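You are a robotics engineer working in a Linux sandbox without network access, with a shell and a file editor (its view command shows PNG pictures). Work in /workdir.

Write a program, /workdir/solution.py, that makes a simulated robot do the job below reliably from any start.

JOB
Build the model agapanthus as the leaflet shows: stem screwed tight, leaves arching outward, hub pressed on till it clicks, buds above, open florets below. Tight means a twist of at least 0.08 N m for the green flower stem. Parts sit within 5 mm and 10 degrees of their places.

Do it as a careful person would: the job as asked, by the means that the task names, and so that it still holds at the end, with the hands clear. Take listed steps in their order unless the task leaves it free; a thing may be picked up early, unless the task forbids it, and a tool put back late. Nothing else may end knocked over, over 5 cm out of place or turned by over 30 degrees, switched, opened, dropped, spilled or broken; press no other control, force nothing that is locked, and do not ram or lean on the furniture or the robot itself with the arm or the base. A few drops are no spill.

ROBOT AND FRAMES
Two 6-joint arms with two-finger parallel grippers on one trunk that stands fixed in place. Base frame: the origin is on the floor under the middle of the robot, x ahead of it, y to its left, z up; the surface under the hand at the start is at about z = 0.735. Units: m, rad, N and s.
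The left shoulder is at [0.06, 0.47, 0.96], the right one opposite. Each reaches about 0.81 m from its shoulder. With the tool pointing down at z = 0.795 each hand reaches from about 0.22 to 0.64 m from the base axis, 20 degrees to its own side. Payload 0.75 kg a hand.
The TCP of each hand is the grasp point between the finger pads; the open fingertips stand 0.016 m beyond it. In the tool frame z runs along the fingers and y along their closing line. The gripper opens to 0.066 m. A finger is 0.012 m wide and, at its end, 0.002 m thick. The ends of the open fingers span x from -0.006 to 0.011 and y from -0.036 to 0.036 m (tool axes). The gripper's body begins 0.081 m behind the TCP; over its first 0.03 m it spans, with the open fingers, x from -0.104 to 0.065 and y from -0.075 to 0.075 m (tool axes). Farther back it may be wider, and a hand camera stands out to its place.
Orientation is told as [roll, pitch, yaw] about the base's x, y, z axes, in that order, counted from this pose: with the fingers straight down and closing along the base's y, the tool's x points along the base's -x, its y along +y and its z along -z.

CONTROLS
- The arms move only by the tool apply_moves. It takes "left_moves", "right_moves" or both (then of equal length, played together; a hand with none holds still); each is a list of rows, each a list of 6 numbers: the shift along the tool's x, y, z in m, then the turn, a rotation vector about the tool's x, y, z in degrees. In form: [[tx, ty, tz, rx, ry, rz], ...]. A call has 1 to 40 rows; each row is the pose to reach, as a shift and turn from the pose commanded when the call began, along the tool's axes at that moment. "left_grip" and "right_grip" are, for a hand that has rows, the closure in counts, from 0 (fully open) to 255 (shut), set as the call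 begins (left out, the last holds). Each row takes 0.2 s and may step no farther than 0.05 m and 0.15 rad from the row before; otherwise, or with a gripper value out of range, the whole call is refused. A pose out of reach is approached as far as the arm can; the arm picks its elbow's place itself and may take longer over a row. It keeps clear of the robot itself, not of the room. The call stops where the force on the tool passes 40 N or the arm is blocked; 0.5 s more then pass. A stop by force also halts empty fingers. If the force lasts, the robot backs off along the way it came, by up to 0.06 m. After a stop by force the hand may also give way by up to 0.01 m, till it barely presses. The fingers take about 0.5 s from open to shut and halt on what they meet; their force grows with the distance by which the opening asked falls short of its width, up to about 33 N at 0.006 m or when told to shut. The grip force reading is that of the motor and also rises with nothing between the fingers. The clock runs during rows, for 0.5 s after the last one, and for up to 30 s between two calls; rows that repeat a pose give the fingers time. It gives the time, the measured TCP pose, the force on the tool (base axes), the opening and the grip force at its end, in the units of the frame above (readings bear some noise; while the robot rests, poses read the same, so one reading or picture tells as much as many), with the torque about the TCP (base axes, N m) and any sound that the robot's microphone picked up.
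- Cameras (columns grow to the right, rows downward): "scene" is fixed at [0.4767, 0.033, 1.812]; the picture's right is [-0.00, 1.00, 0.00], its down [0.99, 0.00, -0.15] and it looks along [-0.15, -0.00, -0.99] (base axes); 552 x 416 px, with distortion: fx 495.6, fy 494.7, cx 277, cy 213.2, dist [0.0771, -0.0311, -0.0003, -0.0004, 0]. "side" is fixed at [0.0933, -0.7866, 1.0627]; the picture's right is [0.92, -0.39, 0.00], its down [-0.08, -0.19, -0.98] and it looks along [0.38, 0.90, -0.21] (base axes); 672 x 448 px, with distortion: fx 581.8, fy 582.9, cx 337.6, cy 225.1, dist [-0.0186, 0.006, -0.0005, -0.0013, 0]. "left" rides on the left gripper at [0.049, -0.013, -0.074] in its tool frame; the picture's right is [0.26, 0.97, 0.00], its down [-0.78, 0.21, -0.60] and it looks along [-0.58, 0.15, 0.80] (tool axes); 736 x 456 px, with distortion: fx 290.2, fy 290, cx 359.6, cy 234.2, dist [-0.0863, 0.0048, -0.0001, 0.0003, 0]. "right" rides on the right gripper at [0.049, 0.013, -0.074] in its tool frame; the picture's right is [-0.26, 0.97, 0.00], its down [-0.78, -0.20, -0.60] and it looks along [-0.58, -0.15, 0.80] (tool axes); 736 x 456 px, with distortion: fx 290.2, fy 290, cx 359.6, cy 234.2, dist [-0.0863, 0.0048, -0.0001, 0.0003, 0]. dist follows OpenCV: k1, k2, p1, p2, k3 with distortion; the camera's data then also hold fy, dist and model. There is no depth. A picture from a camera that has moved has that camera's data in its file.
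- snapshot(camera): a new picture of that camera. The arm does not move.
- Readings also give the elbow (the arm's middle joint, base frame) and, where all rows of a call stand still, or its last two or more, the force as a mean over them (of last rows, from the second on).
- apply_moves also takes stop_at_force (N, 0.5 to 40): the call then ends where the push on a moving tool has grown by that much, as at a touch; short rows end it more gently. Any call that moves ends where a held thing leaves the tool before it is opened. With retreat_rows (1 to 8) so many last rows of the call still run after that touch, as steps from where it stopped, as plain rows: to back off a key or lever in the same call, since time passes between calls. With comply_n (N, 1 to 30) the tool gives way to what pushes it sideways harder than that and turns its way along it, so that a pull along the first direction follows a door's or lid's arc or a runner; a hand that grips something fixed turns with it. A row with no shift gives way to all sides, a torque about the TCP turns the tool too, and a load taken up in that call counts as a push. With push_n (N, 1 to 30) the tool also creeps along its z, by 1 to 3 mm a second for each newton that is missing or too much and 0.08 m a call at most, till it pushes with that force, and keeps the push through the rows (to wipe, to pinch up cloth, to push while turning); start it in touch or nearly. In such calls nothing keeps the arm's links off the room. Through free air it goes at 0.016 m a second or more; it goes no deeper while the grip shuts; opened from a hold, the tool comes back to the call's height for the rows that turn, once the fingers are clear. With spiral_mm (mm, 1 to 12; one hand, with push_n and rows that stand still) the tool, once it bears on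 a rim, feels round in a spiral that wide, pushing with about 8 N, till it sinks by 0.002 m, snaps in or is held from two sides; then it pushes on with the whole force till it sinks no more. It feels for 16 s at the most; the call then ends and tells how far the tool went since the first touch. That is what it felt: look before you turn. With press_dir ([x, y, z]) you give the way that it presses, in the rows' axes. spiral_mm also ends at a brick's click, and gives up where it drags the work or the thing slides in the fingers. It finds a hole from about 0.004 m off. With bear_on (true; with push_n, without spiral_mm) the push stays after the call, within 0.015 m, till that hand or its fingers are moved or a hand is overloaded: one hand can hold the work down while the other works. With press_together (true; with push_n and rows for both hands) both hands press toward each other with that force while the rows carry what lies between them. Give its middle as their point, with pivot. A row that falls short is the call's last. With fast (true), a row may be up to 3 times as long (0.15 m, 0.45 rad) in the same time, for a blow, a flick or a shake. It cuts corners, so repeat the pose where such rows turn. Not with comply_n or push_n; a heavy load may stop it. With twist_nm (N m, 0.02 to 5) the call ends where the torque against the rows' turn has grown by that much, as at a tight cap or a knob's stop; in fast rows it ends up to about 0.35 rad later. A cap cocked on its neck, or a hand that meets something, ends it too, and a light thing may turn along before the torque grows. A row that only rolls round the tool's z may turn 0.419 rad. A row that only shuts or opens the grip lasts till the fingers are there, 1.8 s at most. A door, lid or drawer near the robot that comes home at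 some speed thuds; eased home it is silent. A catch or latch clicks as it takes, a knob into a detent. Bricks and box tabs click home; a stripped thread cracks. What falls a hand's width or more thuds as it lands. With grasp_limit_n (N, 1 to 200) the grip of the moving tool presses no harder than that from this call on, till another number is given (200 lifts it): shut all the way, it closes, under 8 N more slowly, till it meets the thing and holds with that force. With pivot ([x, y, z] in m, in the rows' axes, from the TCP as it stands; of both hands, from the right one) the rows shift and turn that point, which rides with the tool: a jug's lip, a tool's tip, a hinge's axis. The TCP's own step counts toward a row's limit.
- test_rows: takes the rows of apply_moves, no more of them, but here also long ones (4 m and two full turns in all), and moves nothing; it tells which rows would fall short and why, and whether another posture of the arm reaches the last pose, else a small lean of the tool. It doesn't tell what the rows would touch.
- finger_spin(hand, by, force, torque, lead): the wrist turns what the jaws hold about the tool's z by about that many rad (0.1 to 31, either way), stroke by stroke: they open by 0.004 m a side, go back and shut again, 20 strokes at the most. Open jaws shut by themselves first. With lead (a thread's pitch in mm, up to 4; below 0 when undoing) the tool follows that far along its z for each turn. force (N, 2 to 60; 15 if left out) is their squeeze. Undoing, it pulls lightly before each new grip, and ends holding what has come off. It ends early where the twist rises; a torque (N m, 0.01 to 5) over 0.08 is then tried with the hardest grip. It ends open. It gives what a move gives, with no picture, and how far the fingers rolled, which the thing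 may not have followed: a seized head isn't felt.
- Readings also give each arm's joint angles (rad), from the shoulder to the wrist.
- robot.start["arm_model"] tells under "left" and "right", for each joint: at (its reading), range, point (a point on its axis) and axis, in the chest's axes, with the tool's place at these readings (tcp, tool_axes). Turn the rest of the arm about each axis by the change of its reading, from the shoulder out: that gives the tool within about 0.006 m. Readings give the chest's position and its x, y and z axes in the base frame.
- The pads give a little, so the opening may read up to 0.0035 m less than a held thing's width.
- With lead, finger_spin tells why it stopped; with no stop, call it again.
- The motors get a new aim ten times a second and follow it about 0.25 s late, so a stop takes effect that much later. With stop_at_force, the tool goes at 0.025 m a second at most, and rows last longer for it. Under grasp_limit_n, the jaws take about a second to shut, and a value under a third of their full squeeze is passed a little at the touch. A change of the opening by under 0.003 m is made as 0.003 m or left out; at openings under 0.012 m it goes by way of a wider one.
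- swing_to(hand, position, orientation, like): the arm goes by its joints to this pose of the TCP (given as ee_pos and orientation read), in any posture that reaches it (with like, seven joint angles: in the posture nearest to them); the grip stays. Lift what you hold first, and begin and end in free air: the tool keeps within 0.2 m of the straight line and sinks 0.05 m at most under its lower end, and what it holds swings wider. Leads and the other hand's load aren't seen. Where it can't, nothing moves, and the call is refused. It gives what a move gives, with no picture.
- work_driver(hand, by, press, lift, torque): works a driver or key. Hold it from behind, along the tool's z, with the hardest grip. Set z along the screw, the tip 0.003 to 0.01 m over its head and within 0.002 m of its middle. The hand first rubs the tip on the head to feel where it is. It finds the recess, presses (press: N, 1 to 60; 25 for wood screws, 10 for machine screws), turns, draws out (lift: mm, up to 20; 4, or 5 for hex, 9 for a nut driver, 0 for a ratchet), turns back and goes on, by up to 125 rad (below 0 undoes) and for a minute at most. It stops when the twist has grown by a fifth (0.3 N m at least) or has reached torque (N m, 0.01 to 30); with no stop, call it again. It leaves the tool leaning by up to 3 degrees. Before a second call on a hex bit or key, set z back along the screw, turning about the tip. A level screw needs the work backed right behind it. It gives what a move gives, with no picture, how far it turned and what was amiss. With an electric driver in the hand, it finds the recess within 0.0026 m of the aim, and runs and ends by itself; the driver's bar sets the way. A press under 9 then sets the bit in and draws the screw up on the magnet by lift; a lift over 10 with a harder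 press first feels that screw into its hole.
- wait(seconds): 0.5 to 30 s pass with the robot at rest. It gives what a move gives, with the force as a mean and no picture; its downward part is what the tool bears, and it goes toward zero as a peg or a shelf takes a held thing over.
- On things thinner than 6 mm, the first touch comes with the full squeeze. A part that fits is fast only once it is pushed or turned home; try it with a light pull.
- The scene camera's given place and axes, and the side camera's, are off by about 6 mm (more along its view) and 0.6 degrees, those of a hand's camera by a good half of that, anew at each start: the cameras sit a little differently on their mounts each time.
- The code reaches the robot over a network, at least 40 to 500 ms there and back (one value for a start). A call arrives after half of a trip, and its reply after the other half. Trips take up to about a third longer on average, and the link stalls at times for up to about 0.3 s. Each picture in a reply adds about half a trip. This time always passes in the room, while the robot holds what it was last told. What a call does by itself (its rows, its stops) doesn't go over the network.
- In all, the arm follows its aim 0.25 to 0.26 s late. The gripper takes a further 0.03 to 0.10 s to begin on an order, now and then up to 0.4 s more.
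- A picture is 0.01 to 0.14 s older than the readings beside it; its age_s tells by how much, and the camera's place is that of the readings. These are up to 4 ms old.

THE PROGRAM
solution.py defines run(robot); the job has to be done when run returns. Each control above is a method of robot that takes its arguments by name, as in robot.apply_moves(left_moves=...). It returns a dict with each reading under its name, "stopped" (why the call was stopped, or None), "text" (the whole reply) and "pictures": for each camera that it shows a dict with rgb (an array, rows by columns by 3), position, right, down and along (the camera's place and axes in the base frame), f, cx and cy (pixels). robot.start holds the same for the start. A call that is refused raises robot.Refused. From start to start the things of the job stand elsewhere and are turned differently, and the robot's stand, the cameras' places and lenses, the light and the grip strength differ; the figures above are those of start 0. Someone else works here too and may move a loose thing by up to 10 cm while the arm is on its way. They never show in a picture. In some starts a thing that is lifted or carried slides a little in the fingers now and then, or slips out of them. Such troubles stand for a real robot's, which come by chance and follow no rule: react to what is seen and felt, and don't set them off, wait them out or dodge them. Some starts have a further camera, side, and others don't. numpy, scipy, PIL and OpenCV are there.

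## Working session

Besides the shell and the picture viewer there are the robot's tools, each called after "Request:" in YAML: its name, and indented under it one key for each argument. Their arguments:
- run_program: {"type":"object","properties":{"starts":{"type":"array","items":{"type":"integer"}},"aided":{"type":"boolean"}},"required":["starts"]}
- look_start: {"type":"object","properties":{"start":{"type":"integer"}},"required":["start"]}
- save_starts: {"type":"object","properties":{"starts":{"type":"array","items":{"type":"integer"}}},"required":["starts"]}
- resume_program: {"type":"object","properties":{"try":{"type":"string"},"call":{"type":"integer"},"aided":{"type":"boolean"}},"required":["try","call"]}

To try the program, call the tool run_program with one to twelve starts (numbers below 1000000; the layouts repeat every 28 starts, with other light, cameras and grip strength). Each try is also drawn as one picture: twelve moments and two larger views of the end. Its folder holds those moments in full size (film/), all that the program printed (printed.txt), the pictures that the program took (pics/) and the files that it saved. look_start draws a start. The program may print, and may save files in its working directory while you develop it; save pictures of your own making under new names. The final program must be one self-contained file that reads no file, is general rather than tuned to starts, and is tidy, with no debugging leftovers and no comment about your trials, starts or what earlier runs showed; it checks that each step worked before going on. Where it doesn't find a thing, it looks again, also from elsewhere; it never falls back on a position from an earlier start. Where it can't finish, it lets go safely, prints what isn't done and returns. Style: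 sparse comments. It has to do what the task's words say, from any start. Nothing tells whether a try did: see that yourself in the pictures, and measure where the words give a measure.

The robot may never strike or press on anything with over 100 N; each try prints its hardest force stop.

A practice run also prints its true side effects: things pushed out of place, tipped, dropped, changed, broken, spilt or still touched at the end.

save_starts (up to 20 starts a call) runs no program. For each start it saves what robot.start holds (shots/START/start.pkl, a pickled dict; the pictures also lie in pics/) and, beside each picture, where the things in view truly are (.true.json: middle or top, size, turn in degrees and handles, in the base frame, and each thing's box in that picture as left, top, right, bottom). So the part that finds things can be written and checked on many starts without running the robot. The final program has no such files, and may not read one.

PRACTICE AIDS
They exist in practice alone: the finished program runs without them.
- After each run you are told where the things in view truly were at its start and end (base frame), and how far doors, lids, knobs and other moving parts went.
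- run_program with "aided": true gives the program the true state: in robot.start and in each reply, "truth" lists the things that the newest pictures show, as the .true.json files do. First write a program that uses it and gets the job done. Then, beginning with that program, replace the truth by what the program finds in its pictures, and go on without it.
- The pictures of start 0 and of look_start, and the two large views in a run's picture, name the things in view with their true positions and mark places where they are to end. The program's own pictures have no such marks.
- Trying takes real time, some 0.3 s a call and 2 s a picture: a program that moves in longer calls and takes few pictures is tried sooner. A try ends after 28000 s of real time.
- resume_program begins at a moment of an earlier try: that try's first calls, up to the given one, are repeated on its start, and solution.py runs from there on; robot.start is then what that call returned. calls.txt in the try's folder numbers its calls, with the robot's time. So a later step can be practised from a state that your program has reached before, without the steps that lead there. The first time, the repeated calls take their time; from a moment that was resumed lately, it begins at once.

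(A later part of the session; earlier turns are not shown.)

```bash
cd /workdir && ls && wc -l src/*.py dev/*.py *.py
```

```text
base.py
build.py
cal13.pkl
dev
e_.py
ed.py
fitkin.py
fits.py
kin.py
last.py
ld.py
mont.py
off.py
p1.py
par_new.pkl
pics
plot.py
probe_common.py
runs
sfit.py
sfm.py
shapes0.py
shots
solution.py
src
start0
t1.py
t10.py
t11.py
t12.py
t13.py
t14.py
t15.py
t16.py
t17.py
t18.py
t19.py
t2.py
t3.py
t4.py
t5.py
t6.py
t7.py
t8.py
t9.py
tab.py
v
   225 src/10_geom.py
   107 src/20_shapes.py
   106 src/25_parts.py
   244 src/30_views.py
   151 src/35_fit.py
   197 src/37_find.py
   117 src/40_plan.py
    74 src/45_grips.py
   186 src/50_motion.py
   119 src/55_survey.py
   177 src/60_handle.py
    86 dev/log.py
    15 dev/p2.py
    21 dev/p3.py
     7 dev/x.py
    45 base.py
     4 build.py
    65 e_.py
    10 ed.py
    63 fitkin.py
     9 fits.py
    41 kin.py
     5 last.py
    15 ld.py
    10 mont.py
    53 off.py
    32 p1.py
    16 plot.py
    44 probe_common.py
    27 sfit.py
    95 sfm.py
    55 shapes0.py
  1811 solution.py
    14 t1.py
    17 t10.py
    18 t11.py
    11 t12.py
    13 t13.py
    15 t14.py
    13 t15.py
    16 t16.py
    17 t17.py
    12 t18.py
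    10 t19.py
    15 t2.py
    21 t3.py
    25 t4.py
    62 t5.py
    10 t6.py
    17 t7.py
    42 t8.py
    29 t9.py
    21 tab.py
  4630 total
```

```bash
cd /workdir && cat src/10_geom.py src/20_shapes.py src/25_parts.py
```

```text
"""Builds the model agapanthus: stem, leaves, hub, buds and florets, in the leaflet's order."""
import itertools
from collections import namedtuple
from functools import cached_property

import cv2
import numpy as np
from scipy import ndimage, sparse
from scipy.sparse.csgraph import connected_components, dijkstra
from scipy.spatial import ConvexHull, cKDTree
from scipy.spatial.transform import Rotation

norm = np.linalg.norm
EX, EY, EZ = np.eye(3)
TABLE = 0.735


# ---------------------------------------------------------------- geometry

def unit(v):
    v = np.asarray(v, float)
    return v / (norm(v, axis=-1, keepdims=True) + 1e-12)


def rot(v):
    return Rotation.from_rotvec(v).as_matrix()


def rotvec(R):
    return Rotation.from_matrix(R).as_rotvec()


def axis_rot(k, a):
    a = np.asarray(a, float)
    i, j = (k + 1) % 3, (k + 2) % 3
    R = np.zeros(a.shape + (3, 3))
    R[..., k, k] = 1
    R[..., i, i] = R[..., j, j] = np.cos(a)
    R[..., j, i] = np.sin(a)
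    R[..., i, j] = -R[..., j, i]
    return R


def pose(R=np.eye(3), p=(0, 0, 0)):
    R, p = np.asarray(R, float), np.asarray(p, float)
    T = np.zeros(np.broadcast_shapes(R.shape[:-2], p.shape[:-1]) + (4, 4))
    T[..., :3, :3], T[..., :3, 3], T[..., 3, 3] = R, p, 1
    return T


def shift(p):
    return pose(p=p)


def spin(a, k=2):
    return pose(axis_rot(k, a))


def flipped(M):
    return np.swapaxes(M, -1, -2)


def inv(T):
    R = flipped(T[..., :3, :3])
    return pose(R, -(R @ T[..., :3, 3:])[..., 0])


def carry(T, X):
    """Points X, given in the frame or frames T, in the frame that T is given in."""
    X = np.asarray(X, float)
    if X.ndim == 1:
        return T[..., :3, :3] @ X + T[..., :3, 3]
    return X @ flipped(T[..., :3, :3]) + T[..., None, :3, 3]


def nudged(T, twist):
    """T turned about its own origin and shifted, both along the outer axes."""
    return pose(rot(twist[..., :3]) @ T[:3, :3], T[:3, 3] + twist[..., 3:])


def twist_to(A, B):
    return np.concatenate([rotvec(B[..., :3, :3] @ flipped(A[..., :3, :3])), B[..., :3, 3] - A[..., :3, 3]], -1)


def skew(v):
    S = np.zeros(v.shape[:-1] + (3, 3))
    S[..., 0, 1], S[..., 0, 2], S[..., 1, 2] = -v[..., 2], v[..., 1], -v[..., 0]
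    return S - flipped(S)


def angle(a, b):
    return np.arccos(np.clip(np.sum(unit(a) * unit(b), -1), -1, 1))


def wrap(a, period=2 * np.pi):
    return (a + period / 2) % period - period / 2


def frame(z, x):
    z = unit(z)
    y = unit(np.cross(z, x))
    return np.stack([np.cross(y, z), y, np.broadcast_to(z, y.shape)], -1)


def heading(T):
    return np.arctan2(T[1, 0], T[0, 0])


def grid(*axes):
    return np.stack(np.meshgrid(*axes, indexing='ij'), -1).reshape(-1, len(axes))


def spread_out(points, count):
    """Numbers of points that lie far apart, beginning with the first."""
    chosen, distance = [0], np.inf
    while len(chosen) < min(count, len(points)):
        distance = np.minimum(distance, norm(points - points[chosen[-1]], axis=1))
        chosen.append(distance.argmax())
    return chosen


# -------------------------------------------------------------- kinematics

HANDS = ('left', 'right')
SIDE = {'left': -1.0, 'right': 1.0}
OTHER = {'left': 'right', 'right': 'left'}
UPPER_ARM, CRANK, FOREARM, HAND = 0.30585, 0.19596, 0.3, 0.1998
Q_LOW = np.array([-3.054, -1.815, 0.035, -3.054, -1.832, -3.054])
Q_HIGH = np.array([3.054, 1.221, 3.106, 3.054, 2.199, 3.054])
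DOWN = np.diag([-1.0, 1.0, -1.0])
FLANGE = np.array([[0, 0, 1.0], [0, 1, 0], [-1, 0, 0]])


def shoulder(hand):
    return np.array([0.06, -0.47 * SIDE[hand], 0.96])


def chain(hand, q):
    """Tool pose, elbow and wrist at the joint angles q."""
    s = SIDE[hand]
    waist = axis_rot(2, s * q[..., 0])
    elbow = shoulder(hand) + UPPER_ARM * (waist @ axis_rot(1, q[..., 1] + CRANK))[..., 2]
    fore = waist @ axis_rot(1, q[..., 1] + q[..., 2] - np.pi / 2)
    wrist = elbow + FOREARM * fore[..., 0]
    R = fore @ axis_rot(0, s * q[..., 3]) @ axis_rot(1, q[..., 4]) @ axis_rot(0, s * q[..., 5]) @ FLANGE
    return pose(R, wrist + HAND * R[..., 2]), elbow, wrist


def fk(hand, q):
    return chain(hand, q)[0]


def ik(hand, T, bend=1.0):
    """Joint angles for the tool poses T with the wrist bent to the side `bend`, and the arm's stretch."""
    s = SIDE[hand]
    w = T[..., :3, 3] - HAND * T[..., :3, 2] - shoulder(hand)
    level, stretch = np.hypot(w[..., 0], w[..., 1]), norm(w, axis=-1)
    waist = np.arctan2(w[..., 1], w[..., 0])
    lift = np.arccos(np.clip((UPPER_ARM ** 2 + stretch ** 2 - FOREARM ** 2) / (2 * UPPER_ARM * stretch), -1, 1))
    fold = np.arccos(np.clip((stretch ** 2 - UPPER_ARM ** 2 - FOREARM ** 2) / (2 * UPPER_ARM * FOREARM), -1, 1))
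    q1, q2 = np.arctan2(level, w[..., 2]) - lift - CRANK, fold + CRANK
    M = flipped(axis_rot(2, waist) @ axis_rot(1, q1 + q2 - np.pi / 2)) @ T[..., :3, :3] @ FLANGE.T
    q3 = np.arctan2(bend * M[..., 1, 0], -bend * M[..., 2, 0])
    q4 = bend * np.arccos(np.clip(M[..., 0, 0], -1, 1))
    q5 = np.arctan2(bend * M[..., 0, 1], bend * M[..., 0, 2])
    return np.stack([s * waist, q1, q2, s * q3, q4, s * q5], -1), stretch


def jacobian(hand, q):
    return twist_to(fk(hand, q), fk(hand, q + 1e-5 * np.eye(6))).T / 1e-5


def sharpened(hand, q, T):
    """The coarse joint readings q, improved by the finer reading T of the tool's pose."""
    w = np.repeat([0.7, 5.0], 3)
    J = jacobian(hand, q) * w[:, None]
    return q + np.linalg.solve(J.T @ J + np.eye(6), J.T @ (w * twist_to(fk(hand, q), T)))


def read_pose(reply, hand):
    return pose(Rotation.from_euler('xyz', reply[hand + '_orientation']).as_matrix() @ DOWN, reply[hand + '_ee_pos'])


def read_joints(reply, hand):
    return sharpened(hand, np.delete(reply[hand + '_joint angles'], 2), read_pose(reply, hand))


def given_pose(picture):
    axes = np.array([picture['right'], picture['down'], picture['along']], float).T
    return pose(Rotation.from_matrix(axes).as_matrix(), picture['position'])


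class Calibration:
    """How an arm differs from its readings: joint zeros, the seat of its base and that of its camera."""
    SPREAD = np.r_[0.015, 0.01, 0.01, 0.06, 0.03, 0.08, [0.002] * 3, [0.004] * 3, [0.008] * 3, [0.004] * 3]

    def __init__(self, hand, mount):
        self.hand, self.given_mount = hand, mount
        self.set(np.zeros(18))

    def set(self, errors):
        self.errors = errors
        self.zeros = errors[:6]
        seat = shift(shoulder(self.hand))
        self.base = nudged(seat, errors[6:12]) @ inv(seat)
        self.mount = nudged(self.given_mount, errors[12:])

    def tool(self, q):
        return self.base @ fk(self.hand, q + self.zeros)

    def camera(self, q):
        return self.tool(q) @ self.mount

    def joints(self, T, bend=1.0):
        q, stretch = ik(self.hand, inv(self.base) @ T, bend)
        return wrap(q - self.zeros), stretch

    def camera_slopes(self, qs):
        errors, T = self.errors, self.camera(qs)
        slopes = []
        for step in 1e-5 * np.eye(18):
            self.set(errors + step)
            slopes.append(twist_to(T, self.camera(qs)) / 1e-5)
        self.set(errors)
        return np.stack(slopes, -1)


# ------------------------------------------------------------------ shapes

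def loft(rings, tone):
    """A closed body through a row of equal polygons. Bodies without a tone only hide what is behind them."""
    rings = np.asarray(rings, float)
    m, k = rings.shape[:2]
    a = (np.arange(m - 1)[:, None] * k + np.arange(k)).ravel()
    b = a - a % k + (a + 1) % k
    fan = np.c_[np.zeros(k - 2, int), np.arange(1, k - 1), np.arange(2, k)]
    faces = np.r_[np.c_[a, b, b + k], np.c_[a, b + k, a + k], fan[:, ::-1], fan + (m - 1) * k]
    corners = rings.reshape(-1, 3)
    if np.linalg.det(corners[faces]).sum() < 0:
        faces = faces[:, ::-1]
    return corners, faces, tone


def lathe(profile, tone, T=np.eye(4), sides=12):
    """A turned body from (radius, height) pairs in mm."""
    circle = axis_rot(2, np.arange(sides) * 2 * np.pi / sides)[..., 0] * (1 + 1.65 / sides ** 2)
    return loft([carry(T, (r * circle + z * EZ) / 1000) for r, z in profile], tone)


def oblong(x0, x1, y0, y1, z):
    return np.array([[x0, y0, z], [x1, y0, z], [x1, y1, z], [x0, y1, z]]) / 1000


def block(x0, x1, y0, y1, z0, z1, tone=None, T=np.eye(4)):
    return loft([carry(T, oblong(x0, x1, y0, y1, z)) for z in (z0, z1)], tone)


def strap(spine):
    """A leaf from rows of (outward, height, width, thickness) in mm."""
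    spine = np.array(spine) / 1000
    middle = np.c_[spine[:, 0], 0 * spine[:, 0], spine[:, 1]]
    along = unit(np.diff(middle, axis=0))
    face = np.cross(EY, unit(np.r_[along[:1], along] + np.r_[along, along[-1:]]))
    corners = [middle + a * face * spine[:, 3:] / 2 + b * EY * spine[:, 2:3] / 2
               for a, b in ((-1, -1), (1, -1), (1, 1), (-1, 1))]
    return loft(np.stack(corners, 1), 'green')


def packed(corners, largest=0.016):
    """Balls (x, y, z, radius) that fill a loft of quadrangles."""
    balls = []
    for cell in itertools.pairwise(corners.reshape(-1, 4, 3)[:, [[0, 1], [3, 2]]]):
        cell = np.array(cell)
        sizes = np.array([norm(np.diff(cell, axis=k), axis=-1).mean() for k in range(3)])
        counts = np.maximum(np.rint(sizes / np.clip(sizes.min(), 0.004, largest)), 1)
        share = grid(*[(np.arange(n) + 0.5) / n for n in counts])
        centres = np.einsum('ni,nj,nk,ijkd->nd', *np.stack([1 - share.T, share.T], -1), cell)
        balls.append(np.c_[centres, np.full(len(centres), 0.39 * norm(sizes / counts))])
    return np.concatenate(balls)


class Mesh:
    def __init__(self, *bodies, grain=0.003):
        self.bodies, self.grain = bodies, grain
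        self.triangles = np.concatenate([corners[faces] for corners, faces, _ in bodies])
        points = self.triangles.reshape(-1, 3)
        self.middle = (points.min(0) + points.max(0)) / 2
        self.radius = norm(points - self.middle, axis=1).max()
        ends, normals, tones = [np.zeros((0, 2, 3))], [np.zeros((0, 2, 3))], []
        for corners, faces, tone in bodies:
            if tone is None:
                continue
            a, b, c = corners[faces].transpose(1, 0, 2)
            edges = np.sort(faces[:, [[0, 1], [1, 2], [2, 0]]].reshape(-1, 2), 1)
            twins = np.lexsort(edges.T).reshape(-1, 2)
            sides = unit(np.cross(b - a, c - a) * 1e6)[twins // 3]
            bent = angle(sides[:, 0], sides[:, 1]) > 0.02
            ends.append(corners[edges[twins[bent, 0]]])
            normals.append(sides[bent])
            tones += [tone] * bent.sum()
        self.ends, self.normals, self.tones = np.concatenate(ends), np.concatenate(normals), np.array(tones)
        self.sharp = angle(self.normals[:, 0], self.normals[:, 1]) > 1.0

    @cached_property
    def skins(self):
        """For each body, points about one grain apart all over it."""
        skins = []
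        for corners, faces, _ in self.bodies:
            points = [corners]
            for triangle in corners[faces]:
                a, b, c = np.roll(triangle, -norm(triangle[[1, 2, 0]] - triangle[[2, 0, 1]], axis=1).argmax(), 0)
                share = grid(*[np.linspace(0, 1, 2 + int(1.2 * norm(end - a) / self.grain)) for end in (b, c)])
                points.append(a + share[share.sum(1) <= 1] @ [b - a, c - a])
            points = np.concatenate(points)
            skins.append(points[np.unique(np.rint(points / self.grain) @ [1, 1e3, 1e6], return_index=True)[1]])
        return skins

    @cached_property
    def skin(self):
        return np.concatenate(self.skins)

    @cached_property
    def probes(self):
        """Well spread points just under the surface, by tone."""
        probes = {}
        for tone in ('green', 'blue'):
            skins = [skin for skin, body in zip(self.skins, self.bodies) if body[2] == tone]
            if skins:
                skin = np.concatenate(skins)
                chosen = skin[spread_out(skin, int(np.clip(len(skin) / 8, 14, 40)))]
                probes[tone] = (chosen + skin[cKDTree(skin).query(chosen, 10)[1]].mean(1)) / 2
        return probes


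# ------------------------------------------------------- the kit and the robot

class Kind:
    """A sort of thing. Its origin is the middle of its foot, and z points up its axis."""

    def __init__(self, name, *bodies, grain=0.003, round=False, centre=None):
        self.name, self.round = name, round
        self.mesh = Mesh(*bodies, grain=grain)
        self.centre = self.mesh.middle if centre is None else np.array(centre) / 1000

    @cached_property
    def rests(self):
        """Poses in which it could lie on the plane z = 0."""
        faces = np.unique(ConvexHull(self.mesh.triangles.reshape(-1, 3)).equations.round(4), axis=0)
        height = -(faces[:, :3] @ self.centre + faces[:, 3])
        below = self.centre + height[:, None] * faces[:, :3]
        faces = faces[(below @ faces[:, :3].T + faces[:, 3]).max(1) < 0.001]
        return pose(flipped(frame(-faces[:, :3], [0.9, 0.3, 0.2])), -faces[:, 3:] * EZ)


class Thing:
    """A thing with its pose: in the room, or in the tool frame of the hand that holds it."""

    def __init__(self, kind, T, holder=None):
        self.kind, self.mesh, self.T, self.holder = kind, kind.mesh, T, holder
        self.doubt = None

    def seen_in(self, view):
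        return view.stations[self.holder].tool @ self.T if self.holder else self.T

    @property
    def centre(self):
        return carry(self.T, self.kind.centre)


def socket(tilt, turn):
    return shift(0.0275 * EZ) @ spin(np.radians(turn)) @ spin(np.radians(tilt), 1)


BUD_TUBES = [socket(0, 0)] + [socket(32, 36 + 72 * k) for k in range(5)]
FLORET_TUBES = [socket(62, 72 * k) for k in range(5)]
SLOTS = [spin(k * np.pi / 2) @ shift([0.032, 0, 0.0394]) for k in range(4)]
BOARD_HOLES = shift(np.delete(grid((-70, 0, 70), (-97.5, -32.5, 32.5, 97.5), (4,)), 8, 0) / 1000)
RACK_SLOTS = shift(grid((-75, -25, 25, 75), (0,), (3.7,)) / 1000) @ spin(-np.pi / 2)
RACK_PEGS = shift(grid((55, -55), (58,), (3.8,)) / 1000)
LEAN = np.radians(15)

BENCH = Kind('bench', block(-350, 145, -484, 484, -20, 0, 'grey'), block(0, 4, -210, 210, 0, 300, 'grey', spin(LEAN, 1)),
             block(160, 162, -600, 600, 0, 480), block(15, 160, -560, 560, 485, 700), grain=0.012)
BOARD = Kind('bud board', block(-95, 95, -125, 125, 0, 24.6, 'wood'), grain=0.005)
RACK = Kind('leaf rack', block(-100, 100, -89.3, 15.4, 0, 23, 'wood'), block(-100, 100, 14.4, 85, 0, 3.5, 'wood'),
            *[lathe([(2.8, 0), (2.8, 10)], None, peg, 6) for peg in RACK_PEGS], grain=0.005)
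PLINTH = Kind('plinth', block(-55, 55, -55, 55, 0, 23.3, 'grey'), block(-50, 50, -50, 50, 23.3, 39.4, 'grey'),
              lathe([(2.94, 38.4), (2.94, 49.1), (1.94, 51.6)], 'grey'),
              *[block(-1.95, 1.95, -7.6, 7.6, 0, 0.01, 'hole', slot) for slot in SLOTS], grain=0.004)
STEM = Kind('stem', lathe([(12.4, 0), (12.4, 13.4)], 'green'), lathe([(6.6, 12.4), (6.6, 134.5)], 'green', sides=16),
            lathe([(3.9, 133.5), (3.9, 142.4), (2.5, 145.2)], 'green'), round=True, centre=(0, 0, 58))
LEAF = Kind('leaf', strap([(0, 0, 14, 2.85), (0, 20.9, 15, 2.85), (0.3, 39.3, 18, 2.7), (5.7, 59.1, 20, 2.5),
                           (16.9, 76.6, 20, 2.3), (34, 88.3, 18.1, 2.1), (53.2, 92, 13.1, 1.9), (70.7, 87.7, 2.5, 1.7)]),
            centre=(13, 0, 53))
HUB = Kind('hub', lathe([(7.3, 0), (7.3, 22.5)], 'green'),
           lathe([(13 * np.sin(a), 27.5 - 13 * np.cos(a)) for a in np.linspace(0.4, 2.2, 6)], 'green', sides=16),
           *[lathe([(4.6, 9), (4.6, 27), (3.7, 27), (2.5, 22), (0.1, 15)], 'green', T) for T in BUD_TUBES + FLORET_TUBES],
           centre=(0, 0, 31))
BUD = Kind('bud', lathe([(1.4, 0), (2.2, 2.5), (2.2, 40.6)], 'green'),
           lathe([(2.27, 37.6), (3.5, 44), (5.7, 52), (6.8, 60), (6.9, 67), (5.5, 73), (2.85, 76.5), (1.2, 77.5)], 'blue'),
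           round=True, centre=(0, 0, 55))
FLORET = Kind('floret', lathe([(1.4, 0), (2.25, 2.5), (2.25, 39.8)], 'green'),
              lathe([(2.1, 37.8), (3.5, 40.8), (5.6, 46), (6.2, 53), (6.2, 60)], 'blue'),
              lathe([(7.5, 59), (11, 68), (18, 75)], None), round=True, centre=(0, 0, 48))


def finger(*rings, tone=None, side=1, opening=0.0):
    return loft([(oblong(*ring) + EY * opening / 2) * [1, side, 1] for ring in rings], tone)


PAD = np.array([0.003, 0, 0.01])
TIP, KNUCKLE = np.array([-1.45, 8.5, -0.1, 1.55, 15.2]), np.array([-19.2, 17.9, 4.9, 23.3, -33])
FINGER_ROOT = ((-20, 19, 4, 24, -31), (-24, 23, 4.5, 29, -37), (-28, 27, 5, 30, -47), (-24, 24, 6, 31, -75))
FINGERS = {side: Mesh(finger(TIP + [-1, 1, -0.2, 1, 1], *FINGER_ROOT, side=side), grain=0.005) for side in (1, -1)}
PALM = Mesh(block(-36, 29, -78, 78, -100, -76), block(29, 63, -27, 27, -90, -76), block(-114, -40, -25, 25, -135, -96),
            block(-40, 22, -27, 27, -132, -100), grain=0.008)
LINKS = [Mesh(block(-a, a, -a, a, -20, 1000 * length + b), grain=0.012)
         for a, b, length in ((36, 30, UPPER_ARM), (28, 20, FOREARM), (27, -130, HAND))]
FINGER_BALLS = packed(finger(*[TIP + share * (KNUCKLE - TIP) for share in (0, 0.08, 0.18, 0.32, 0.5, 0.72, 1)],
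                             *FINGER_ROOT[2:])[0])
PALM_BALLS = np.concatenate([packed(body[0], 0.02) for body in PALM.bodies])


def arm_meshes(hand, q, tool, opening):
    """The (mesh, pose) pairs of an arm, fingers first."""
    joints = np.array([shoulder(hand), *chain(hand, q)[1:], tool[:3, 3]])
    links = pose(frame(np.diff(joints, axis=0), [0.01, 0.02, 1]), joints[:3])
    return [(mesh, tool @ shift(side * EY * opening / 2)) for side, mesh in FINGERS.items()] + [(PALM, tool), *zip(LINKS, links)]


def hand_balls(opening):
    one = FINGER_BALLS + [0, opening / 2, 0, 0]
    return np.r_[one, one * [1, -1, 1, 1], PALM_BALLS, grid((0,), (0,), (-0.15, -0.175, -0.2), (0.037,))]


def load_balls(kind, T):
    points = kind.mesh.skin[np.unique(np.rint(kind.mesh.skin / 0.008), axis=0, return_index=True)[1]]
    return np.c_[carry(T, points), np.full(len(points), 0.002)]
```

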